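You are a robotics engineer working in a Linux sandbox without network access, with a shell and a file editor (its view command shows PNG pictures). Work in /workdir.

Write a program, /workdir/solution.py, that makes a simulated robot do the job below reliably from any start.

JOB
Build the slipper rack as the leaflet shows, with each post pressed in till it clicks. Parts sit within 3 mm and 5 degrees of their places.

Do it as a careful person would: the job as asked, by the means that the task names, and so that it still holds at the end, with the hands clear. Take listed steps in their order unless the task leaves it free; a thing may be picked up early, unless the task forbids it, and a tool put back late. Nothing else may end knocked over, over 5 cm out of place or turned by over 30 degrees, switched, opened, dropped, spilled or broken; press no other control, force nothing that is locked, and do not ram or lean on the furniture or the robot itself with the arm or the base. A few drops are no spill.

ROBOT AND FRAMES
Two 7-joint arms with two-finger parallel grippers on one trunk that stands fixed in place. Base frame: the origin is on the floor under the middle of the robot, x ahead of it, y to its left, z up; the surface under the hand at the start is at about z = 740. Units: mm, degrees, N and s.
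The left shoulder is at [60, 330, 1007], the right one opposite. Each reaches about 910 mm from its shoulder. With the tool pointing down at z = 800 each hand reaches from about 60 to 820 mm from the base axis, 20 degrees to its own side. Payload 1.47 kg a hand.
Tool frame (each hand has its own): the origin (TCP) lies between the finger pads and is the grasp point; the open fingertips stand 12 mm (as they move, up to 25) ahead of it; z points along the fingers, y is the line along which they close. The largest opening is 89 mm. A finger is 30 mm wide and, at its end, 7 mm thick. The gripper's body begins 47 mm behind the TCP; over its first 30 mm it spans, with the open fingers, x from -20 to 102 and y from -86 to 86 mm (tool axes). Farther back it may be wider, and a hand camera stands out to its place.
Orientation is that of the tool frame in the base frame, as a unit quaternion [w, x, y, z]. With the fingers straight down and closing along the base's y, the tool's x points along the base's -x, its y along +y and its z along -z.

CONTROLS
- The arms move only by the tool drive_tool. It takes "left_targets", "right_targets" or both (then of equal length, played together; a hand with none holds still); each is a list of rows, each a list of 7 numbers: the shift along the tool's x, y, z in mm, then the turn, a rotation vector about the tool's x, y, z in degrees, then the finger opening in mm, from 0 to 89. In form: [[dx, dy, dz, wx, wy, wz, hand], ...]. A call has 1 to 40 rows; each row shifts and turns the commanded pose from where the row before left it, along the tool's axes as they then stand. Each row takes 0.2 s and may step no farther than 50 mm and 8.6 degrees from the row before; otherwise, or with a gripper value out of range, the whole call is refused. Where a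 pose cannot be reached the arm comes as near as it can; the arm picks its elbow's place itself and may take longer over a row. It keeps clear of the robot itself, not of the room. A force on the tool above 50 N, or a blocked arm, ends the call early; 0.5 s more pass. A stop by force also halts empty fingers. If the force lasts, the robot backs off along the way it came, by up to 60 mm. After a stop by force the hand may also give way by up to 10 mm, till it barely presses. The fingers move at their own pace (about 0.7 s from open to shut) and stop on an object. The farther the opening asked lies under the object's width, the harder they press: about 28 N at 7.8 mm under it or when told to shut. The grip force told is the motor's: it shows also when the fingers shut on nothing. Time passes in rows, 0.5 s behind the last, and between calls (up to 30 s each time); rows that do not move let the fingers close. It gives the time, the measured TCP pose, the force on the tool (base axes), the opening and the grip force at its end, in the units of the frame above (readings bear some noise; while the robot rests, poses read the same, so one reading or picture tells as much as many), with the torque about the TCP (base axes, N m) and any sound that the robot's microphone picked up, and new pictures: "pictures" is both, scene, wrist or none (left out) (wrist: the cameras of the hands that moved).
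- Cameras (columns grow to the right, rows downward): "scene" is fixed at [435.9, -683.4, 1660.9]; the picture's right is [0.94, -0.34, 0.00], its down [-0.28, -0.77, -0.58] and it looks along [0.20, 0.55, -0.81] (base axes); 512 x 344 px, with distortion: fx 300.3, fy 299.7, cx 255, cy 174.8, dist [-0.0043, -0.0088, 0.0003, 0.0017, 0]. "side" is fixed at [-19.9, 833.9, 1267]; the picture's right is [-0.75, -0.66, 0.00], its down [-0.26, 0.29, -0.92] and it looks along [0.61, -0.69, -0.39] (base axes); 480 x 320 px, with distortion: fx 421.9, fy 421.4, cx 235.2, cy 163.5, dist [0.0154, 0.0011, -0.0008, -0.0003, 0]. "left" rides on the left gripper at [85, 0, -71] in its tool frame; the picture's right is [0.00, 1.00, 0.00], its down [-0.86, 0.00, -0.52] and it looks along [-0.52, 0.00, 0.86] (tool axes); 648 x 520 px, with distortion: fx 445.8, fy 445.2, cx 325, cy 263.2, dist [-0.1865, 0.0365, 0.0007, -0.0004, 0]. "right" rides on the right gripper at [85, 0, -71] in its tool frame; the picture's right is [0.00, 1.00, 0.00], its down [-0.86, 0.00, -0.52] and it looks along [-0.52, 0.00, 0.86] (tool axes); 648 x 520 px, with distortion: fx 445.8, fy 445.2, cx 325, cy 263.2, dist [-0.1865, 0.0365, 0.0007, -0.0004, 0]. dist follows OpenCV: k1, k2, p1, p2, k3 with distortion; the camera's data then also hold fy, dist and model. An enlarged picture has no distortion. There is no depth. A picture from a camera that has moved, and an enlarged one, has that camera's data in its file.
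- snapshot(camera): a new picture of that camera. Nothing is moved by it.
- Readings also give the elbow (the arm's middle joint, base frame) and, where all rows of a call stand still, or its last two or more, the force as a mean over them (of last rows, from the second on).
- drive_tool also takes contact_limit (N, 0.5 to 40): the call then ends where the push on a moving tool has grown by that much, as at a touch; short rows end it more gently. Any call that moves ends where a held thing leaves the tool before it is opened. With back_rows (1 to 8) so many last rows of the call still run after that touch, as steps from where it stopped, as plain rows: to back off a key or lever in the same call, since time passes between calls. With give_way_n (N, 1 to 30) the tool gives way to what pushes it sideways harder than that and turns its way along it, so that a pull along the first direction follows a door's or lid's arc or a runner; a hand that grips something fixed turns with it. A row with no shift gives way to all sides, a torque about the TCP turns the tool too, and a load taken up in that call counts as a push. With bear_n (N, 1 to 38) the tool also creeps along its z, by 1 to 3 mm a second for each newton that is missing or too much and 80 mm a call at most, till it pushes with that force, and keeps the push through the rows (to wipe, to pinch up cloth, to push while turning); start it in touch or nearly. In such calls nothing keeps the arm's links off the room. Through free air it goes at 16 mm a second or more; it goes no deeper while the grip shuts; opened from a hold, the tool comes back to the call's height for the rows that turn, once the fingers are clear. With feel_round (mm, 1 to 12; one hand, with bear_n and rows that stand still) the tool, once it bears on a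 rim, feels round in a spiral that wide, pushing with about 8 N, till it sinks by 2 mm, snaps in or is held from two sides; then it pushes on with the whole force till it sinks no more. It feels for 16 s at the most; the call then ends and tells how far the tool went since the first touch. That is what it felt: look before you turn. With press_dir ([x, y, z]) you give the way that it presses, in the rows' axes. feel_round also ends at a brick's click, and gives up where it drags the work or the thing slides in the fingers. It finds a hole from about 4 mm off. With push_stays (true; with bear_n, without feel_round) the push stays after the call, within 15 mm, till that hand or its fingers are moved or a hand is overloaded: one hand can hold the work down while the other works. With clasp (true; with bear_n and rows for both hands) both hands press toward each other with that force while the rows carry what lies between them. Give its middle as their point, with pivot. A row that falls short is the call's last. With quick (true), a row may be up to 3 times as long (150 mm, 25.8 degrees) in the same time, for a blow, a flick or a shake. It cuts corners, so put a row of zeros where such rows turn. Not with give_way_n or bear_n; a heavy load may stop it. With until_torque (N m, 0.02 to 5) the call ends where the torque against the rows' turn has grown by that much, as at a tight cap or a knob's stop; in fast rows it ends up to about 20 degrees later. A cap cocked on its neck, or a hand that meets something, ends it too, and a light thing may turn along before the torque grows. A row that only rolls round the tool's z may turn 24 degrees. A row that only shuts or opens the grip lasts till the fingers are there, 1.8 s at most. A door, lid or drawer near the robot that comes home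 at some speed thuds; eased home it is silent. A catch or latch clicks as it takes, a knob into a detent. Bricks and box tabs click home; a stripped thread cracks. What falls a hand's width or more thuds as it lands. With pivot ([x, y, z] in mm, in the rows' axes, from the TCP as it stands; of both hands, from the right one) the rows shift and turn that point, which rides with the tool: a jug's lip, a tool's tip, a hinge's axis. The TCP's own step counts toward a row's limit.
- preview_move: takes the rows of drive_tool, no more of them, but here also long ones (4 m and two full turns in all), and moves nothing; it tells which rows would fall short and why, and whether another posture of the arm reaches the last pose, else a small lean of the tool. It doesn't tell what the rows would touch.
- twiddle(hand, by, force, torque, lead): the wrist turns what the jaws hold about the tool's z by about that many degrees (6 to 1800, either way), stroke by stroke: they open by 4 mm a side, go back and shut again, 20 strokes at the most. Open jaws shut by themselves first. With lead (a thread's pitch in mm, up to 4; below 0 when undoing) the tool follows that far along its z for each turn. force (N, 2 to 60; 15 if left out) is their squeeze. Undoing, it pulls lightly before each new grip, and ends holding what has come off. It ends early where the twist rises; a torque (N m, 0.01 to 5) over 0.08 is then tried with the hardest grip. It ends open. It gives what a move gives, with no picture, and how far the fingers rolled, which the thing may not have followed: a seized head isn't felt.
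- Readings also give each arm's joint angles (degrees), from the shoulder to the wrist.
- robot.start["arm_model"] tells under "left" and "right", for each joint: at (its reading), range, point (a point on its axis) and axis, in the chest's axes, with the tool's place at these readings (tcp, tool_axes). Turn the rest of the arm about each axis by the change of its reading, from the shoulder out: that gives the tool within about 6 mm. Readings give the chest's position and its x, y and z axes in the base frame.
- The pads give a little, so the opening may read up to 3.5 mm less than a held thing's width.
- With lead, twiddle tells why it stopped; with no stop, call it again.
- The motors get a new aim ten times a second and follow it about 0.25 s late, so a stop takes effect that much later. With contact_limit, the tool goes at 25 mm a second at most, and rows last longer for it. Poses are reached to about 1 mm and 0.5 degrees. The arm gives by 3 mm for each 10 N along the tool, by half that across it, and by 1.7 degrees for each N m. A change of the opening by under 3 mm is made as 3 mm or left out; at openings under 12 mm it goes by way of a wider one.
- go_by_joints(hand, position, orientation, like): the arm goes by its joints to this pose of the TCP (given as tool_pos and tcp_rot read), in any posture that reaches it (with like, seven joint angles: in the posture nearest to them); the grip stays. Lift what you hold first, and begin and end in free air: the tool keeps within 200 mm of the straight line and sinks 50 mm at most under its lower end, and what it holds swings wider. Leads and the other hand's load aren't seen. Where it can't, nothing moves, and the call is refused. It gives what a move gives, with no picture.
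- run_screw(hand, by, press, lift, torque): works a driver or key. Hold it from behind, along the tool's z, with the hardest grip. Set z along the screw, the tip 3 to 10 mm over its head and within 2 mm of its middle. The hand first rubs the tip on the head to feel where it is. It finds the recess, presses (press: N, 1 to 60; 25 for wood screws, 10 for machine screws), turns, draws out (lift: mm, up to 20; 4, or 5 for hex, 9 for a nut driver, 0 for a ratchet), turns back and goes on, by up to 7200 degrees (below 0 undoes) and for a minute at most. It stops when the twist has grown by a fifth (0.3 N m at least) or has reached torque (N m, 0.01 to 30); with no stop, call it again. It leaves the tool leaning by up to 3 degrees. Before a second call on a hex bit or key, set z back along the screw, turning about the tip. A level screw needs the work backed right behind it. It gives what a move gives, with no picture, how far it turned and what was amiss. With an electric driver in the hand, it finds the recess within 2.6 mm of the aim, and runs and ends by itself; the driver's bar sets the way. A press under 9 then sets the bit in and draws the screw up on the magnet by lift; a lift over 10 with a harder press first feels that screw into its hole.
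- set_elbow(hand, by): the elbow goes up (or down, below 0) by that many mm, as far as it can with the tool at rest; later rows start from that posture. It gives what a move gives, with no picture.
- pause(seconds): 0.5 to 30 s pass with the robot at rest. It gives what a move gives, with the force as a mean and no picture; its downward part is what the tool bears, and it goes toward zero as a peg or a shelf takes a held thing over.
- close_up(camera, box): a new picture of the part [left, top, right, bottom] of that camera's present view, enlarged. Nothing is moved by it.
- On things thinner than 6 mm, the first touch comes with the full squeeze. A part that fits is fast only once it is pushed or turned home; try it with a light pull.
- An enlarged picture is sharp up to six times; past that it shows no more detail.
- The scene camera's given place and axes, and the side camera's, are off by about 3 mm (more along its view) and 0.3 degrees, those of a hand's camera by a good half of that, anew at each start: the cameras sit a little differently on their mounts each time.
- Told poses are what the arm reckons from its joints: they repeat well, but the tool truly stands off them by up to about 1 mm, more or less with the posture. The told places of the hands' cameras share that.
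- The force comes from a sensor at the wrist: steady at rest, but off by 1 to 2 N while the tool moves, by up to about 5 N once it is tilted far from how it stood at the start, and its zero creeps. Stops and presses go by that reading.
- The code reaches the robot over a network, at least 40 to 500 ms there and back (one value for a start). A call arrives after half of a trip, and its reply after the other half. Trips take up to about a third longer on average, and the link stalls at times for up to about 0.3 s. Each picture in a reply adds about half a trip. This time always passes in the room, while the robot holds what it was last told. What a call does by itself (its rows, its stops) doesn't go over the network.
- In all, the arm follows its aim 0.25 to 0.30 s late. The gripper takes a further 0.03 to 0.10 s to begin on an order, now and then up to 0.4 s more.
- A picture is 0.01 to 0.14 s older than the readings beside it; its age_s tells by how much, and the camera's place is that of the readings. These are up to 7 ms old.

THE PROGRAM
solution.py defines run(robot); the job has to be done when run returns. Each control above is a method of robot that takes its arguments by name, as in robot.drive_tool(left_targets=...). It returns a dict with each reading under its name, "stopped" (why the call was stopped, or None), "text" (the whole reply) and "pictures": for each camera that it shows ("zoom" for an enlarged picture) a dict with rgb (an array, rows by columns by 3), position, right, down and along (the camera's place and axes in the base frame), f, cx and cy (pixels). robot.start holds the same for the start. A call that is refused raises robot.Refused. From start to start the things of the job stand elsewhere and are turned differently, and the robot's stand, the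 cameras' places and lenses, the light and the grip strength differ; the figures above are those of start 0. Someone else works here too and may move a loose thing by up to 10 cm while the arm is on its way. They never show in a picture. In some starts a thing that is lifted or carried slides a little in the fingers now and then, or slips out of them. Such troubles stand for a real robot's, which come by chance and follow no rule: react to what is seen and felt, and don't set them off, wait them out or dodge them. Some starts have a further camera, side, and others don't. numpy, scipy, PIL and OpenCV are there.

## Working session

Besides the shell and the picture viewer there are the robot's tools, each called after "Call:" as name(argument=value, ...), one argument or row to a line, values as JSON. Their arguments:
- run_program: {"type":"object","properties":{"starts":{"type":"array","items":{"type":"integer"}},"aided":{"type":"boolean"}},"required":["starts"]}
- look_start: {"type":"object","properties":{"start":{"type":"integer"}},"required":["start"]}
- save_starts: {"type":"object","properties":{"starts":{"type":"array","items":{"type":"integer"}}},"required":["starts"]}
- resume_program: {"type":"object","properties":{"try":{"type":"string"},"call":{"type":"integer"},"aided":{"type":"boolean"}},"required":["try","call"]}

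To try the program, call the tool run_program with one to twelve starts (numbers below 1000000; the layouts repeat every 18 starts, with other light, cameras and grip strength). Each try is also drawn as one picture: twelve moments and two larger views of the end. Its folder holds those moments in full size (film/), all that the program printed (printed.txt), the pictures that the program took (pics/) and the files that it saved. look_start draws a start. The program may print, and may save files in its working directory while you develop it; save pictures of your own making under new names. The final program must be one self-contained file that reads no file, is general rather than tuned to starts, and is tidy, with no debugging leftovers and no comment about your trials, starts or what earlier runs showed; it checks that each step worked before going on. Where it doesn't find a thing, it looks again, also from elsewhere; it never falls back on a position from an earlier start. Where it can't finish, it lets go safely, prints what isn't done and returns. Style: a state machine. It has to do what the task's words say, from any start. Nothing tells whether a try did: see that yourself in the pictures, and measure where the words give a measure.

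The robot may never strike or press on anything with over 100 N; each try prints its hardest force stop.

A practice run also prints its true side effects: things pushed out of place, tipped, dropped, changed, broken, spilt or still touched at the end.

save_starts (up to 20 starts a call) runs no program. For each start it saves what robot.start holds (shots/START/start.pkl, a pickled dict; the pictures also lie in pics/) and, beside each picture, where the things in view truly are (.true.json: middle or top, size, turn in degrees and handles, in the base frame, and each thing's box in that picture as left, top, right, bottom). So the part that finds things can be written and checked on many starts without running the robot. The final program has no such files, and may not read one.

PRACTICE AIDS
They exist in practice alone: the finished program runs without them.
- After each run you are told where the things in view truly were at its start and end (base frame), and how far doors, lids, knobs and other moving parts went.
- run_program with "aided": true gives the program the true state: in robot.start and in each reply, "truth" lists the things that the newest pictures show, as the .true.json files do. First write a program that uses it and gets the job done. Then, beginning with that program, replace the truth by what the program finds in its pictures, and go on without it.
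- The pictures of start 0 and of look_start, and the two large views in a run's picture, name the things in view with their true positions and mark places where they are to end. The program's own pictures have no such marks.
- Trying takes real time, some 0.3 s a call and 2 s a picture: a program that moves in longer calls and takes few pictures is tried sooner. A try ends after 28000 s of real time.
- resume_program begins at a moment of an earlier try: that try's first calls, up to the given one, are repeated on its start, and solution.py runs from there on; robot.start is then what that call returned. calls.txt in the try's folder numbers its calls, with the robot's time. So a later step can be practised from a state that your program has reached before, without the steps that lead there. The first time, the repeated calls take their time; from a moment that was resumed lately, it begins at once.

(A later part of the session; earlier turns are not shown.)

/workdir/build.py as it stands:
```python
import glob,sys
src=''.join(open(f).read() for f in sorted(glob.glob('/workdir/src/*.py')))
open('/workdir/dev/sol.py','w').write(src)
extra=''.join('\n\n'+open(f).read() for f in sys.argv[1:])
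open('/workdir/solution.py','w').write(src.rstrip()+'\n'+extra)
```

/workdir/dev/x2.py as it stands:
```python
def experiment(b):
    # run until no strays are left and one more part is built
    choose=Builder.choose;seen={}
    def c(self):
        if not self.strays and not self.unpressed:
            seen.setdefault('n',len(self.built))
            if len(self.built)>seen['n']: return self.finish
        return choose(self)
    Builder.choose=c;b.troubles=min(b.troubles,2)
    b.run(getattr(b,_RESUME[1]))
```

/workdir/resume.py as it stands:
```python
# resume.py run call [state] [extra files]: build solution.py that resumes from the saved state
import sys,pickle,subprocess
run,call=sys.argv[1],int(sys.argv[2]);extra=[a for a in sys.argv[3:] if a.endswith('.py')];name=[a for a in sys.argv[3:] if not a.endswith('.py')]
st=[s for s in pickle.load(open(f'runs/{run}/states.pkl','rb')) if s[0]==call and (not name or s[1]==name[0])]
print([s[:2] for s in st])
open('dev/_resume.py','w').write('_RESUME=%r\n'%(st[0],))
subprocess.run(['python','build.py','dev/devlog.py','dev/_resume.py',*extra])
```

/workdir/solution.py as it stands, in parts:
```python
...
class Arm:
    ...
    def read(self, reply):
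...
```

```bash
cd /workdir && cat src/f_planning.py; cat src/e_arm.py
```

```text
# ---------------------------------------------------------------------------------------------
# Planning
# ---------------------------------------------------------------------------------------------

MEETING = np.array([450.0, 0.0, 1100.0])      # where the hands meet to set a fallen part upright
MEETING_OPENING = 48
SHIFTS = {POST: (0, -20, 20), ROD: (0, -40, 40, -75, 75, -110, 110, -140, 140),
          TEAL: (0, -21, 21, -42, 42), PINK: (0, -21, 21, -42, 42)}


def open_for(shape):
    """The fingers' opening on the way to a part and away from it."""
    return 29 if shape in (ROD, BASE) else 32


def open_to_take(part):
    return open_for(part.shape) + 6 * (part.shape in SIDE_PIECES and has_fallen(part))


def width_of(held):
    """The width of a held part between the fingers."""
    on_its_side = held.shape in SIDE_PIECES and abs(held.pose.R[1, 2]) > 0.7
    return BAR_HEIGHT - 4 if on_its_side else GRIPS[held.shape][2]


def clear_of_table(pose, opening):
    """The pose, backed off along the fingers as far as their tips need."""
    tips = pose @ grid([-15, 15], [-opening / 2 - 7, opening / 2 + 7], [fingertip_reach(opening)])
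    return backed_off(pose, max(0, TABLE_Z + 2.5 - tips[:, 2].min()) / -pose.R[2, 2])


def grasps(part, roughly=True, shift=0.0, back=0.0):
    """The hand's poses for taking a part, each with the pose that the part then has in the hand, and a cost.

    The fingers turn a long part about its length until it lies roughly flat between them, so they may come at
    a roll where that is good enough. They may be shifted along the part, and held back from their usual depth.
    """
    point, depth, _ = GRIPS[part.shape]
    headings, pitches = bearing(long_axis(part)) + np.array([0, 180]), (0, 10, -10, 20, 30)
    rolls = (0, 12, -12, 22, -22, 32, -32) if roughly and part.shape is not BASE else (0,)
    if part.shape is POST and has_fallen(part):
        point = middle_of(POST)
    elif part.shape is POST:
        headings, pitches, rolls = range(0, 360, 15), (0, 10, 20, 30), (0,)
    for heading, pitch, roll in itertools.product(headings, pitches, rolls):
        aim = part.pose @ point + shift * long_axis(part) * np.sign(long_axis(part) @ direction(heading))
        rolled = backed_off(Pose(aim, hand_frame(heading, pitch, roll)), depth + back)
        rolled = clear_of_table(rolled, open_to_take(part))
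        square = backed_off(Pose(aim, hand_frame(heading, pitch)), length(rolled.p - aim))
        past_middle = fingertip_reach(SHUT) + 10 * abs(np.tan(np.radians(pitch))) - length(rolled.p - aim)
        if past_middle > 0.7 or part.shape in SIDE_PIECES and not has_fallen(part):
            yield rolled, square.inverse() @ part.pose, 0.12 * abs(shift) + 1.2 * back


def odd_grasps(part, failed):
    """The grasps for a part that may lie among others. Those near the spots of failed grasps cost more."""
    for shift, back in itertools.product(SHIFTS[part.shape], (0, 5, 10)):
        for grasp, hold, cost in grasps(part, True, shift, back):
            yield grasp, hold, cost + 25 * sum(length(grasp.p - spot) < 16 for spot in failed)


def alike(shape, pose):
    """The poses in which a part looks the same as in this one."""
    step = {POST: 20, ROD: 180, BASE: 180}.get(shape, 360)
    return [pose @ level((0, 0, 0), yaw) for yaw in range(0, 360, step)]


class Move:
    """How an arm takes a part to a goal. With a place, the goal is given in the base's frame."""

    def __init__(self, arm, part, grasp, hold, goal):
        self.arm, self.part, self.hold, self.goal = arm, part, hold, goal
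        self.grasp = part.pose.inverse() @ grasp
        self.home = part.pose
        self.place = None
        self.tries = 0
        self.returns = 0


def grasp_gap(arm, part, grasp, obstacles):
    return min(arm.clearance(backed_off(grasp, back), open_to_take(part), obstacles) for back in (0, 25))


def can_take(arm, part, bodies):
    obstacles = skins(bodies)
    return any(arm.strain(grasp) < 28 and grasp_gap(arm, part, grasp, obstacles) > 5 for grasp, *_ in grasps(part))


def can_release(arm, held, goal, obstacles):
    hand = goal @ held.pose.inverse()
    return arm.strain(hand) < np.inf and arm.clearance(hand, open_for(held.shape), obstacles) > 1.5


def plan_move(arm, part, options, goals, others, suits=None):
    """The least awkward way to take a part to one of the goals without touching the others, or None."""
    before, after = skins([part, *others]), skins(others)
    options = [(arm.strain(grasp) + cost, grasp, hold) for grasp, hold, cost in options]
    best, least = None, np.inf
    for strain, grasp, hold in sorted(options, key=lambda option: option[0]):
        if strain >= least:
            break
        gap = grasp_gap(arm, part, grasp, before)
        if gap < 1.5 or suits and not suits(Body(part.shape, hold)):
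            continue
        strain += 4 * max(0, 6 - gap)
        releases = [(arm.strain(goal @ hold.inverse()), goal) for goal in goals]
        for more, goal in sorted(releases, key=lambda release: release[0]):
            if strain + more >= least:
                break
            if arm.clearance(goal @ hold.inverse(), open_for(part.shape), after) > 3:
                best, least = Move(arm, part, grasp, hold, goal), strain + more
    return best


def touches(arm, point, headings, pitches):
    """The poses at which an arm's shut fingertips just touch a point from above, the least awkward first."""
    poses = []
    for heading, pitch in itertools.product(headings, pitches):
        frame = hand_frame(heading, pitch)
        poses.append(Pose(point - frame @ (-15 * np.sign(pitch), 0, fingertip_reach(SHUT)), frame))
    return sorted((pose for pose in poses if arm.strain(pose) < np.inf), key=arm.strain)


def plan_press(arm, part, bodies):
    """The pose at which the shut fingertips just touch the top of a part."""
    top, obstacles = part.pose @ (0, 0, TOPS[part.shape]), skins(body for body in bodies if body is not part)
    headings = [heading_and_lean(arm.pose.R)[0]]
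    if part.shape is POST:
        headings += list(arm.outward(top) + np.arange(-90, 91, 30))
    for pose in touches(arm, top, headings, (0, 10, 20, 30, -10)):
        if arm.clearance(pose.shifted(4 * Z), SHUT, obstacles) > 1:
            return pose
    raise Trouble(f"the top of the {part.shape.name} is out of reach")


def plan_drag(arm, taker, part, table, others):
    """Where an arm's fingertips touch a part, and how far they drag it so that the taker has room for it, or None.

    Round parts are dragged along their length only.
    """
    middle, skin, obstacles = part.pose @ middle_of(part.shape), part.skin(), skins(others)
    top = np.r_[middle[:2], skin[length((skin - middle)[:, :2]) < 18, 2].max()]
    ways = grid(bearing(long_axis(part)) + np.arange(0, 360, 30 if part.shape in SIDE_PIECES else 180), (50, 90, 150))
    shifts = direction(ways[:, 0]) * ways[:, 1:]
    worth = np.minimum(room_at(room_in(table & ~footprint(others, 0)), top + shifts), 70) - 0.05 * length(shifts)
    worth += 0.5 * np.minimum(taker.slack(top + shifts, -Z), 20)
    inland = room_at(room_in(table), skin + shifts[:, None]).min(1) > 5
    poses = touches(arm, top, arm.outward(top) + np.arange(-90, 91, 30), (10, 20, 30, 40))

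    def gap(shift):
        return min(body.distance(skin + shift).min() for body in others)

    for shift in shifts[inland][np.argsort(-worth[inland])]:
        path = np.outer(np.linspace(0, 1, 11), shift)
        if min(map(gap, path)) > min(gap(0), 0) - 2:
            for pose in poses:
                if arm.strain(pose.shifted(shift)) < np.inf and all(
                        arm.clearance(pose.shifted(step + 3 * Z), SHUT, obstacles) > 1 for step in path):
                    return pose, shift
    return None


def end_grips(held):
    """The poses, in the holding hand's frame, at which the other hand can take a part by one end.

    That is a post's peg, or a side piece's boss on the side of the holding hand's camera.
    """
    if held.shape is POST:
        point, inward, across = (0, 0, PEG_LENGTH - 2), long_axis(held), Y
    else:
        end = np.sign(long_axis(held)[0])
        point = (end * (HALF_WIDTH + 10), 0, held.shape.skin[:, 2].max() / 2)
        inward, across = -end * long_axis(held), held.pose.R[:, 1]
    return [Pose(held.pose @ point, squared(np.c_[np.cross(s * across, inward), s * across, inward])) for s in SIGNS]


def can_hand_over(held):
    hand = hand_shape(MEETING_OPENING)
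    return all(grip.R[0, 2] < 0 and hand.distance(grip @ hand.skin).min() > 10 for grip in end_grips(held))


def plan_meeting(right, held, wanted):
    """How a fallen part gets from its pose in the left hand to the wanted one, by way of the right hand.

    Gives the poses of the left and the right hand for passing it over, and those for passing it back.
    """
    grips = end_grips(held)
    first = Pose(MEETING, hand_frame(-90, 45 + bearing(-grips[0].R[::2, 2]) / 2))
    if held.shape is POST:
        second = Pose(MEETING, turn(-bearing(-wanted.R[::-2, 2]) / 2 * Z) @ hand_frame(0, 0, -90))
        post = second @ wanted
        taking = min((first @ grip for grip in grips), key=lambda pose: abs(right.twist(pose)))
        return (first, taking), (second, Pose(post @ (0, 0, PEG_LENGTH - 2), hand_frame(bearing(post.R[:, 2]), 90)))
    ways = [(first @ grip, first @ wanted @ held.pose.inverse() @ grip) for grip in grips]
    taking, giving = min(ways, key=lambda poses: max(abs(right.twist(pose)) for pose in poses))
    return (first, taking), (first, giving)


def room_at(room, points):
    return sample(room, cells_of(points))


def least_effort(arm, points, along, pitches):
    """How awkward it is to work at the points, with the fingers pitched outward along these directions."""
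    outward = unit((points - arm.shoulder) * (1, 1, 0))
    along = outward if along is None else along * np.sign((along * outward).sum(-1, keepdims=True))
    efforts = []
    for pitch in np.radians(pitches):
        slack = arm.slack(points, np.sin(pitch) * along - np.cos(pitch) * Z)
        efforts.append(np.degrees(pitch) + np.maximum(0, 40 - slack) + 20 * np.maximum(0, 18 - slack))
    return np.min(efforts, axis=0)


def choose_site(left, right, table, base, fixed, loose):
    """A place for the base where the arms reach the whole rack and the fewest loose parts are in the way."""
    sites = np.vstack([[*base.pose.p[:2], base.pose.yaw], grid(np.arange(420, 700, 8), np.arange(-150, 350, 8),
                                                               np.arange(0, 180, 6))])
    along = direction(sites[:, 2])
    across = np.cross(Z, along)

    def at(x, y, height=0.0):
        return np.c_[sites[:, :2], np.full(len(sites), TABLE_Z + height)] + x * along + y * across

    top = STEPS[-1][0].pose.p[2] + 50
    cost = sum(0.5 * least_effort(left, at(x, y, top - 15), None, (0, 10, 20)) for x, y in CORNERS)
    cost += sum(least_effort(left, at(s * HALF_LENGTH, 0, top), across, (0, 10)) for s in SIGNS)
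    cost += sum(0.3 * least_effort(right, at(0, y, top), along, (0, 10, 20)) for y in NOTCHES)
    rim = np.stack([at(x, y) for x in span(HALF_LENGTH, 30) for y in span(HALF_WIDTH, 30)])
    cost += 20 * np.maximum(0, 29 - room_at(room_in(table), rim).min(0))
    room = room_at(room_in(~footprint(fixed, 0)), rim).min(0)
    cost += 20 * np.maximum(0, 38 - room) + 0.4 * np.maximum(0, 75 - room)
    for part in loose:
        room = room_at(room_in(~footprint([part], 0)), rim).min(0)
        cost += 14 * (room < 36) + 6 * (room < 70)
    cost[0] -= 8
    x, y, yaw = sites[np.argmin(cost)]
    return level((x, y, TABLE_Z), yaw)


def spare_spots(arm, table, taken, site):
    """Free spots far from the site for a long part. It lies across the arm, so that it can be taken either way."""
    spots = grid(np.arange(380, 720, 10), np.arange(-100, 800, 10), [TABLE_Z], np.arange(-45, 46, 15))
    middles, swerves = spots[:, :3], spots[:, 3]
    yaws = bearing((middles - arm.shoulder).T) + 90 + swerves
    free = room_in((room_in(table) > 12) & ~footprint(taken, 0))
    room = np.min([room_at(free, middles + x * direction(yaws)) + 0.1 * abs(x) for x in (-80, -40, 0, 40, 80)], axis=0)
    slack, inland = arm.slack(middles + 100 * Z, -Z), room_at(room_in(table), middles)
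    worth = np.minimum(room, 46) + 0.06 * length(middles - site.p) - 0.12 * np.abs(swerves)
    worth += 0.1 * np.minimum(inland, 170) + 0.08 * np.minimum(slack, 130)
    worth[(room < 34) | (slack < 30)] = -np.inf
    poses = []
    while len(poses) < 8 and worth.max() > -np.inf:
        best = worth.argmax()
        poses.append(level(middles[best], yaws[best]))
        worth[length(middles - middles[best]) < 30] = -np.inf
    return poses


def freest_spot(arm, table, bodies):
    """The spot within an arm's reach that is farthest from the bodies and from the table's edges."""
    spots = grid(np.arange(380, 720, 10), np.arange(-700, 800, 10), [TABLE_Z])
    room = room_at(room_in(table & ~footprint(bodies, 0)), spots)
    return spots[np.argmax(room * (arm.slack(spots + 200 * Z, -Z) > 30))]


# ---------------------------------------------------------------------------------------------
# The arms
# ---------------------------------------------------------------------------------------------

TOOL_LENGTH, WRIST_OFFSET, ARM_LENGTH = 247.0, 76.0, 648.0
MOST_TWIST = 145.0      # of the hand, from the heading at which its camera is farthest from the shoulder
MOST_WINDING = 90.0     # of the upper arm about its own length
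PARKED_JOINTS = [-25.0, 10.0, 0.0, 100.0, 0.0, 75.0, 0.0]
OPEN, SHUT = 89.0, 0.0
ROWS_IN_CALL = 40


class Trouble(Exception):
    """A step did not go as it should."""


class Refusal(Trouble):
    """The robot refused a move, and nothing moved."""


def hand_frame(heading, pitch=0.0, roll=0.0):
    """Fingers down, camera towards the heading; with pitch, the fingers point towards the heading too."""
    return turn(heading * Z) @ turn(-pitch * Y) @ turn(roll * X) @ np.diag([1.0, -1.0, -1.0])


def heading_and_lean(frame):
    lean = turn_onto(-Z, frame[:, 2])
    return bearing((turn(-lean) @ frame)[:, 0]), lean


def backed_off(pose, distance):
    return pose @ Pose((0, 0, -distance))


def eye_at(point, heading=0.0):
    """The hand's pose at which its camera looks straight down from a point."""
    frame = hand_frame(heading, CAMERA_SLANT)
    return Pose(point - frame @ CAMERA_MOUNT.p, frame)


class Arm:
    def __init__(self, robot, side):
        self.robot, self.side = robot, side
        self.sign = 1 if side == "left" else -1
        self.shoulder = np.array([60.0, 330.0 * self.sign, 1007.0])
        self.calibration = Calibration()
        self.grip = OPEN        # the opening asked for
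        self.held = None        # the held part, in the tool's frame
        self.clicked = False
        self.table_colour = None
        self.read(robot.start)

    # What the arm can reach

    def wrist(self, points, axes):
        flange = points - TOOL_LENGTH * axes
        back = self.shoulder - flange
        return flange + WRIST_OFFSET * unit(back - axes * (back * axes).sum(-1, keepdims=True))

    def slack(self, points, axes):
        """How much farther the arm could stretch with the TCP at these points and the fingers along these axes."""
        return ARM_LENGTH - length(self.wrist(points, axes) - self.shoulder)

    def outward(self, point):
        return bearing(point - self.shoulder)

    def twist(self, pose):
        return wrap(heading_and_lean(pose.R)[0] - self.outward(backed_off(pose, TOOL_LENGTH / 2).p))

    def strain(self, pose):
        """How awkward it is to work at a pose and a little above it; infinite where it cannot be done."""
        slack, twist = self.slack(pose.p + np.outer([0, 40], Z), pose.R[:, 2]).min(), abs(self.twist(pose))
        lean = angle_between(pose.R[:, 2], -Z)
        if slack < 10 or twist > MOST_TWIST or lean > 46:
            return np.inf
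        return max(0, 40 - slack) * 0.7 + max(0, twist - 100) * 0.2 + twist * 0.02 + lean

    def within_reach(self, pose):
        inward = -direction(self.outward(pose.p))
        for pull in range(0, 400, 5):
            if self.slack(pose.p + pull * inward, pose.R[:, 2]) > 10:
                break
        return pose.shifted(pull * inward)

    def clearance(self, pose, opening, obstacles, held=None):
        """The least gap between the arm at a pose, with what it holds, and the table or the obstacles' points."""
        hand, local = hand_shape(opening), pose.inverse() @ obstacles
        gaps = [40.0, (pose @ hand.skin)[:, 2].min() - TABLE_Z + 5]
        near = local[(np.abs(local - (25, 0, -130)) < (125, 135, 195)).all(1)]
        if len(near):
            gaps.append(hand.distance(near).min())
        wrist = self.wrist(pose.p, pose.R[:, 2])
        high = obstacles[obstacles[:, 2] > min(wrist[2], self.shoulder[2]) - 100]
        if len(high):
            elbow = (wrist + self.shoulder) / 2 + 60 * Z
            gaps.append(Cylinder(wrist, elbow, 1).distance(high).min() - 60)
        if held:
            skin = held.skin()
            near = local[((local > skin.min(0) - 30) & (local < skin.max(0) + 30)).all(1)]
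            gaps.append((pose @ skin)[:, 2].min() - TABLE_Z + 5)
            if len(near):
                gaps.append(held.distance(near).min())
        return min(gaps)

    # Talking to the robot

    def read(self, reply):
        w, x, y, z = reply[f"{self.side}_tcp_rot"]
        self.told = Pose(reply[f"{self.side}_tool_pos"], Rotation.from_quat([x, y, z, w]).as_matrix())
        self.force = np.array(reply[f"{self.side}_contact_force"], float)
        self.opening = reply[f"{self.side}_gripper_width"]
        joints = reply[f"{self.side}_joint angles"]
        self.winding, self.wrist_angle = abs(joints[2]), self.sign * joints[6]
        self.stopped = reply.get("stopped")
        heard = [line for line in reply.get("text", "").splitlines() if "heard" in line]
        self.clicked |= any("snap" in line or "click" in line for line in heard)

    @property
    def pose(self):
        return self.calibration.true(self.told)

    def call(self, steps, **options):
        rows = [[*map(float, step), self.grip] for step in steps]
        return self.order(self.robot.drive_tool, **{f"{self.side}_targets": rows}, **options)

    def order(self, control, **arguments):
        try:
            reply = control(**arguments)
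        except self.robot.Refused as refusal:
            raise Refusal(f"the robot refused a move ({refusal})") from None
        self.read(reply)
        if self.held and self.opening < GRIPS[self.held.shape][2] - 5:
            name, self.held = self.held.shape.name, None
            raise Trouble(f"the {name} slipped out of the fingers")
        return reply

    def rest(self, rows=2, **options):
        return self.call(np.zeros((rows, 6)), **options)

    def set_grip(self, opening):
        self.grip = float(opening)
        self.rest(1)

    def look(self):
        picture = self.rest(pictures="wrist")["pictures"][self.side]
        view = View(picture, self.calibration, round(self.opening), self.table_colour)
        self.told = view.told
        if self.table_colour is None:
            self.table_colour = view.table_colour
        return view

    def look_from(self, pose, bodies, opening=None):
        """Takes a picture from a pose, or from as far above it as the bodies demand."""
        obstacles, width = skins(bodies), round(self.opening if opening is None else opening)
        for height in range(0, 300, 15):
            eye = self.within_reach(pose.shifted(height * Z))
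            if self.clearance(eye, width, obstacles, self.held) > 4:
                break
        self.travel(eye, bodies, opening)
        return self.look()

    # Moving

    def trace(self, corners, step=32.0):
        """Poses along straight lines from the present pose, turning the way that keeps the wrist off its limit."""
        def state(pose, near):
            heading, lean = heading_and_lean(pose.R)
            twist = self.twist(pose)
            return np.r_[pose.p, lean, self.outward(pose.p) + wrap(heading - twist - self.outward(pose.p))
                         + near + wrap(twist - near)]

        poses, last = [], state(self.pose, self.wrist_angle)
        for index, corner in enumerate(corners):
            unturned = index == 0 and length(turn_vector(corner.R @ self.pose.R.T)) < 5
            new = state(corner, self.wrist_angle if unturned else 0)
            count = int(np.ceil(max(length(new[:3] - last[:3]) / step, length(new[3:] - last[3:]) / 7, 1e-6)))
            for now in np.linspace(last, new, count + 1)[1:]:
                poses.append(Pose(now[:3], turn(now[3:6]) @ hand_frame(now[6])))
            last = new
        return poses

    def follow(self, poses, settle=0, **options):
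        """Drives through the poses; tells whether nothing stopped it."""
        told = [self.told, *map(self.calibration.told, poses)]
        steps = [a.inverse() @ b for a, b in zip(told, told[1:])]
        steps = [np.r_[step.p, turn_vector(step.R)] for step in steps] + [np.zeros(6)] * settle
        for first in range(0, len(steps), ROWS_IN_CALL):
            self.call(steps[first:first + ROWS_IN_CALL], **options)
            if self.stopped:
                return False
        return True

    def slide(self, *corners, step=16.0):
        """Moves in straight lines through free air."""
        if not self.follow(self.trace(corners, step), settle=1):
            raise Trouble(f"the {self.side} hand was stopped on its way")

    def rise(self, height):
        self.slide(self.within_reach(self.pose.shifted(height * Z)))

    def feel(self, goal, limit, step=2.0):
        """Moves slowly to the goal, or until the push against the hand has grown by the limit."""
        return self.follow(self.trace([goal], step), contact_limit=limit)

    def bear(self, force, rows):
        """Pushes straight down with a force, giving way to all sides."""
        self.rest(rows, bear_n=force, give_way_n=1.5, press_dir=[*map(float, -Z @ self.told.R)])

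    def wipe(self, shift, force):
        """Moves along a shift while it pushes straight down with a force."""
        count = int(length(shift) / 5)
        steps = [np.zeros(6)] * 3 + [np.r_[shift @ self.told.R / count, 0, 0, 0]] * count
        self.call(steps, bear_n=force, press_dir=[*map(float, -Z @ self.told.R)])

    def wiggle(self, shift):
        """Shifts to and fro, keeping up its push."""
        self.call(np.outer([1, 0, 0, -1, -1, 0, 0, 1, 0], np.r_[shift @ self.told.R, 0, 0, 0]))

    def travel(self, goal, bodies, opening=None):
        if self.winding > MOST_WINDING:
            self.park(bodies)
        self.grip = self.grip if opening is None else float(opening)
        self.cross(goal, bodies)

    def cross(self, goal, bodies):
        """Goes up, across and down to the goal, as low as keeps the arm well clear of the bodies."""
        obstacles, width = skins(bodies), round(self.opening if self.held else max(self.opening, self.grip))

        def gap(poses):
            return min(self.clearance(pose, width, obstacles, self.held) for pose in poses)

        start, routes = self.pose, []
        at_ends = min(gap([start, goal]), 10) - 1
        for height in max(start.p[2], goal.p[2]) + np.array([0, 25, 50, 80, 110, 150, 200, 260, 330]):
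            up, over = (self.within_reach(pose.shifted((height - pose.p[2]) * Z)) for pose in (start, goal))
            poses = self.trace([up, over, goal])
            across = [pose for pose in poses if pose.p[2] > height - 1]
            routes.append((min(gap(across) - 20, gap(poses) - at_ends), poses))
            if routes[-1][0] >= 0:
                break
        shortfall, poses = max(routes, key=lambda route: route[0])
        if shortfall < 0 and gap(poses) < min(at_ends, 2):
            raise Trouble(f"the {self.side} hand has no free way")
        if not self.follow(poses, settle=1):
            raise Trouble(f"the {self.side} hand was stopped on its way")
        for _ in range(2):
            if length(self.pose.p - goal.p) > 1.5 or length(turn_vector(self.pose.R @ goal.R.T)) > 0.6:
                self.slide(goal)
        if length(self.pose.p - goal.p) > 8:
            raise Trouble(f"the {self.side} hand cannot get to its goal")

    def park(self, bodies):
        """Goes aside. The upper arm stands upright there, so it can unwind while the hand stays where it is."""
        goal = Pose((480, 540 * self.sign, 1060), hand_frame(25 * self.sign))
        if length(self.pose.p - goal.p) > 20 or self.winding > 45:
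            self.cross(goal, bodies)
        if self.winding > 45:
            x, y, z, w = map(float, Rotation.from_matrix(goal.R).as_quat())
            with contextlib.suppress(Refusal):      # the arm can work on as it is
                self.order(self.robot.go_by_joints, hand=self.side, position=goal.p.tolist(),
                           orientation=[w, x, y, z], like=PARKED_JOINTS)
```

```bash
cd /workdir && python resume.py 039_start133 433 choose dev/x2.py && python -c "import ast;ast.parse(open('solution.py').read())"
```

```text
[(433, 'choose')]
```

Call:
resume_program(
  try="039_start133",
  call=433,
)

```text
start 133: the program ran to its end; ended at 1295 s after 82 calls; force stops 0; side effects: none; picture: runs/041_start133/film.png
truly, at the start (base frame, mm): rack base middle [581.0, 98.0, 753.0], turned -109.0 degrees; teal side piece middle [479.0, 446.0, 761.0], turned 7.0 degrees; teal side piece middle [663.0, 473.0, 761.0], turned -175.0 degrees; shelf rod middle [625.0, -146.0, 762.0], turned 90.0 degrees; shelf rod middle [625.0, -184.0, 762.0], turned 90.0 degrees; shelf rod middle [625.0, -226.0, 762.0], turned 90.0 degrees; pink side piece middle [569.0, 397.0, 754.0], turned -2.0 degrees; pink side piece middle [867.0, 420.0, 754.0], turned 0.0 degrees; shelf rod middle [625.0, -266.0, 762.0], turned 90.0 degrees; shelf rod middle [625.0, -304.0, 762.0], turned 90.0 degrees; shelf rod middle [625.0, -344.0, 762.0], turned 90.0 degrees; rack post middle [720.0, 470.0, 799.0], turned -90.0 degrees; rack post middle [720.0, 420.0, 799.0], turned -90.0 degrees; rack post middle [720.0, 370.0, 799.0], turned -90.0 degrees; rack post middle [720.0, 320.0, 799.0], turned -90.0 degrees; rack post middle [770.0, 470.0,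 799.0], turned -90.0 degrees
truly, at the end (base frame, mm): rack base middle [517.0, 89.0, 753.0], turned -90.0 degrees; teal side piece middle [517.0, -62.0, 862.0], turned 90.0 degrees; teal side piece middle [517.0, 238.0, 862.0], turned -90.0 degrees; shelf rod middle [559.0, 89.0, 865.0], turned -180.0 degrees; shelf rod middle [517.0, 88.0, 865.0], turned -180.0 degrees; shelf rod middle [475.0, 89.0, 865.0], turned 180.0 degrees; pink side piece middle [518.0, -62.0, 972.0], turned 90.0 degrees; pink side piece middle [517.0, 238.0, 972.0], turned -90.0 degrees; shelf rod middle [625.0, -266.0, 762.0], turned 90.0 degrees; shelf rod middle [625.0, -304.0, 762.0], turned 90.0 degrees; shelf rod middle [625.0, -344.0, 762.0], turned 90.0 degrees; rack post middle [592.0, -61.0, 805.0], turned -176.0 degrees; rack post middle [442.0, -61.0, 805.0], turned 170.0 degrees; rack post middle [442.0, 238.0, 805.0], turned -150.0 degrees; rack post middle [592.0, -61.0, 922.0], turned -129.0 degrees; rack post middle [592.0, 239.0, 805.0], turned -150.0 degrees
Not done: 3 x rod not in place.
```

```bash
cd /workdir && grep -v '#' runs/041_start133/log.txt | cut -c1-200; grep '#' runs/041_start133/log.txt | head -16 | cut -c1-260
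```

```text
> choose t 0 call 433
> drag t 0 call 433
> survey t 1078.4 call 438
   fit v[2] base black [ 0.5  2.8  0.   0.   0.   0.4 -0.2] share 0.65 n 157 [517.2  86.5 740. ] h90.4 l0.0
   fit v[2] base black+teal+pink+cap [-2.2 -0.3  0.   0.   0.   0.4 -0.3] share 0.84 n 347 [517.4  86.7 740. ] h90.4 l0.0
   fit v[3] pink pink [ 0.7  1.1  0.   0.   0.  -0.1 -0.2] share 0.74 n 151 [800.9 576.7 740. ] h89.9 l0.0
   presence p0.00 p0.00 p0.00 p0.11 p0.24 p0.00 p0.08 p0.00 r1.00 r1.00 r1.00 r0.00 r0.00 r0.00
> tidy t 1119.9 call 455
   fit v[5, 6] pink pink [-0.   2.4  5.6  0.   0.2 -0.  -0.9] share 0.64 n 423 [801.6 576.  760.1] h90.0 l0.2
   fit v[5, 6] pink pink [-0.4  1.2  0.2  0.   0.   0.1 -0.5] share 0.40 n 259 [802.8 575.6 754.6] h90.1 l0.0
   fit v[5, 6] pink pink [-0.1  1.7  1.6  0.   0.5 -0.  -0.2] share 0.72 n 541 [802.3 575.9 755.1] h90.0 l0.5
   fit v[5, 6] pink pink [-0.2  1.6  0.2  0.   0.  -0.   0.2] share 0.74 n 545 [802.4 575.8 753.8] h90.0 l0.0
   fit v[5, 6] pink pink [ 2.4  1.   0.1  0.   0.6 -0.  -0.7] share 0.40 n 291 [803.  578.4 752.9] h90.0 l0.6
   fit v[5, 6] pink pink [ 2.3  1.   0.   0.   0.  -0.1 -0.7] share 0.40 n 291 [803.  578.3 752.8] h89.9 l0.0
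   fit v[5, 6] pink pink [-0.3 -1.2 -9.4  0.   0.3 -0.   0.1] share 0.45 n 308 [805.2 575.7 744.8] h90.0 l0.3
   fit v[5, 6] pink pink [-3.3  1.4  0.   0.   0.   0.1  0.1] share 0.30 n 214 [802.6 572.7 754.2] h90.1 l0.0
   stray pink mid [802.4 575.8 753.8] axis [ 0. 10.  0.] roll 180 notch -0.04
> grasp t 1132.0 call 459
> turn_over t 1147.1 call 463
> put_back t 1197.5 call 479
> set_down t 1197.5 call 479
> tidy t 1218.3 call 486
   fit v[7, 8] pink pink [-0.1 -0.   0.7  0.  -0.4 -1.2 -0.2] share 0.60 n 388 [602.1 561.9 755.1] h109.8 l0.4
   fit v[7, 8] pink pink [-0.  -0.2  0.   0.   0.  -1.4 -0.1] share 0.62 n 405 [602.2 562.1 754.5] h109.6 l0.0
   fit v[7, 8] pink pink [-0.1  1.1  4.6  0.   0.4 -1.4 -0. ] share 0.68 n 507 [601.  561.5 758.2] h109.6 l0.4
   fit v[7, 8] pink pink [ 0.8  0.2  0.2  0.   0.  -1.4  0.2] share 0.43 n 320 [601.5 562.7 753.7] h109.6 l0.0
   fit v[7, 8] pink pink [ 1.   0.6  3.   0.   0.4 -1.4 -0.7] share 0.45 n 326 [601.1 562.7 755.9] h109.6 l0.4
   fit v[7, 8] pink pink [ 1.5 -0.1  0.2  0.   0.  -1.3 -0.4] share 0.30 n 219 [601.5 563.5 753. ] h109.7 l0.0
   fit v[7, 8] pink pink [ 3.8 -1.8 -4.5  0.   0.3 -1.4 -0.4] share 0.37 n 261 [602.3 566.2 749.7] h109.6 l0.3
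   fit v[7, 8] pink pink [ 2.6 -1.7 -0.3  0.   0.  -1.4 -2. ] share 0.39 n 281 [602.7 565.  753.9] h109.6 l0.0
   stray pink mid [600.9 561.6 754.5] axis [ 3.4 -9.4  0. ] roll 0 notch 0.42
> choose t 1228.2 call 490
> find_rack t 1228.2 call 490
   fit v[9] base black+teal+pink+cap [ 1.7 -0.6  0.   0.   0.   0.1 -0.1] share 0.92 n 920 [518.   88.3 740. ] h90.5 l0.0
> locate t 1240.3 call 493 pink [601.6 561.8 740. ] -> [150.   0. 218.]
   fit v[10] pink pink [-0.1 -0.1  0.   0.   0.  -0.   0. ] share 0.89 n 327 [601.4 561.9 740. ] h-70.4 l0.0
> grasp t 1250.0 call 496
> align t 1259.0 call 500
   fit v[11] pink pink [ 1.6 -0.6  1.1 -0.1  0.   0.1  0.2] share 0.98 n 166 [ 519.7  194.3 1019.7] h0.4 l0.1
   fit v[11] base black+teal+pink+cap [ 0.5 -0.8  0.   0.   0.  -0.1 -0.2] share 0.71 n 295 [517.6 238.8 958. ] h90.4 l0.0
> insert t 1267.9 call 503
> press t 1279.3 call 508
> finish t 1291.0 call 514
> report t 1294.5 call 515
    #434 l n8 [805.7 427.6 817.2] h7.7 l19.7 F [-0.3  0.1 -0.3] w 0.0 J 5 55 -19 68 22 40 -10 
    #435 l n2 [807.5 427.2 816.4] h7.1 l20.1 F [-0.3  0.2 -0.3] w 0.0 J 4 55 -18 68 22 39 -11 
    #436 l n22 [808.1 427.1 791.3] h7.1 l20.1 F [-0.1 -0.2  0.3] w 0.0 J 5 58 -19 68 24 38 -12 ['stopped in row 21 (left hand): the force o']
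    #437 l n33 [808.9 577.5 791.3] h7.1 l20.1 F [-0.9 -0.5  6.6] w 0.0 J -13 69 -15 46 24 48 -22 
    #438 l n4 [807.8 578.5 824.3] h7.2 l20.1 F [-0.3 -0.2 -0.2] w 0.0 J -12 65 -16 47 23 50 -22 
    #439 l n19 [ 480.7  538.5 1061.1] h25.2 l0.4 F [0.2 0.1 0. ] w 0.0 J -2 -2 -24 104 -1 78 0 
    #440 l n2 [ 480.2  540.3 1060.7] h24.7 l0.4 F [ 0.1 -0.2 -0.2] w 0.0 J -2 -2 -24 104 -1 78 -1 
    #441 r n11 [ 633.7 -510.5 1135.6] h-0.1 l31.2 F [ 1.1 -0.3 -0.1] w 88.8 J -35 2 14 98 13 51 -26 
    #442 r n2 [ 633.7 -510.4 1135.5] h-0.1 l31.2 F [ 0.9 -0.3 -0.3] w 88.8 J -35 2 14 98 13 51 -26 
    #443 r n12 [ 633.3 -230.6 1134. ] h0.1 l30.9 F [ 1.  -0.3 -0.1] w 88.8 J -19 -3 30 104 -6 48 14 
    #444 r n2 [ 634.  -229.4 1135.3] h0.1 l30.9 F [ 1.  -0.2 -0.2] w 88.8 J -19 -2 30 104 -6 48 14 
    #445 r n2 [ 634.  -229.5 1135.3] h0.1 l30.9 F [ 0.9  0.1 -0.1] w 88.8 J -19 -2 30 104 -6 48 14 
    #446 r n16 [ 478.8 -539.8 1059.3] h-24.8 l0.2 F [ 0.7 -0.2 -0.3] w 88.8 J -33 -2 7 104 0 78 -2 
    #447 l n20 [ 604.7   79.8 1133.2] h0.3 l30.9 F [-0.4 -0.3 -0.2] w 88.8 J 20 3 10 97 -19 54 37 
    #448 l n2 [ 603.9   79.8 1135.7] h-0.4 l30.9 F [-0.3 -0.1  0.2] w 88.8 J 20 3 10 96 -19 55 37 
    #449 l n2 [ 604.    79.9 1135.5] h-0.4 l30.9 F [-0.2 -0.1  0.2] w 88.8 J 20 3 10 96 -19 55 37 
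```

View /workdir/runs/041_start133/film.png

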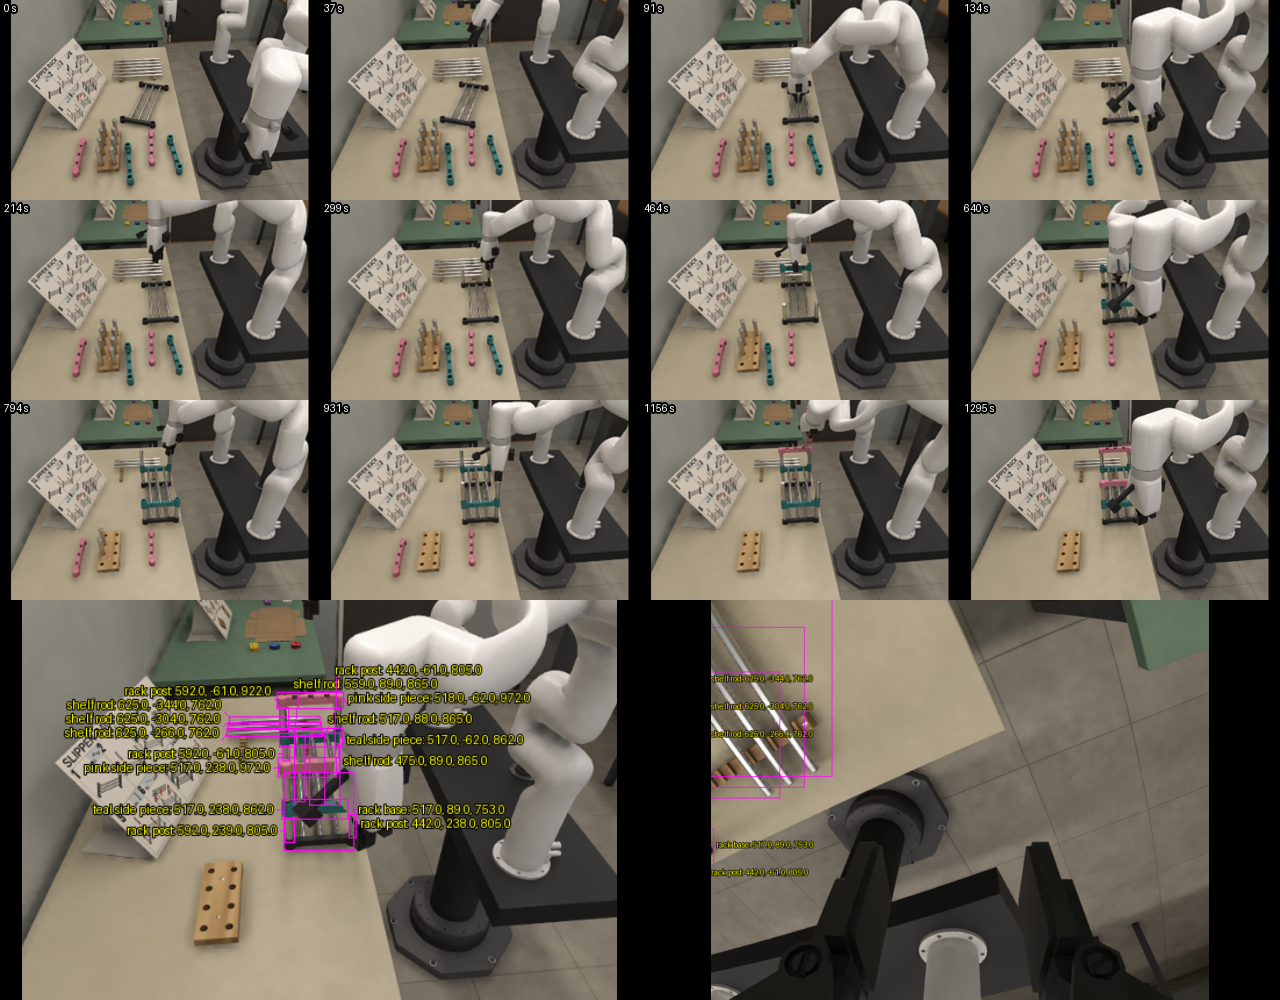

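```bash
cd /workdir && rm -rf src_041 && cp -r src src_041 && python build.py dev/devlog.py && python -c "import ast;ast.parse(open('solution.py').read())" && tail -3 solution.py | cut -c1-100; grep -c _RESUME solution.py; df -h /workdir | tail -1
```

```text
    if v.tool.p[2]-pose.p[2]>7: log('   eye raised',round(v.tool.p[2]-pose.p[2]))
    return v
Arm.look_from=look_from
2
/dev/vda        252G  2.6G   79G   4% /
```

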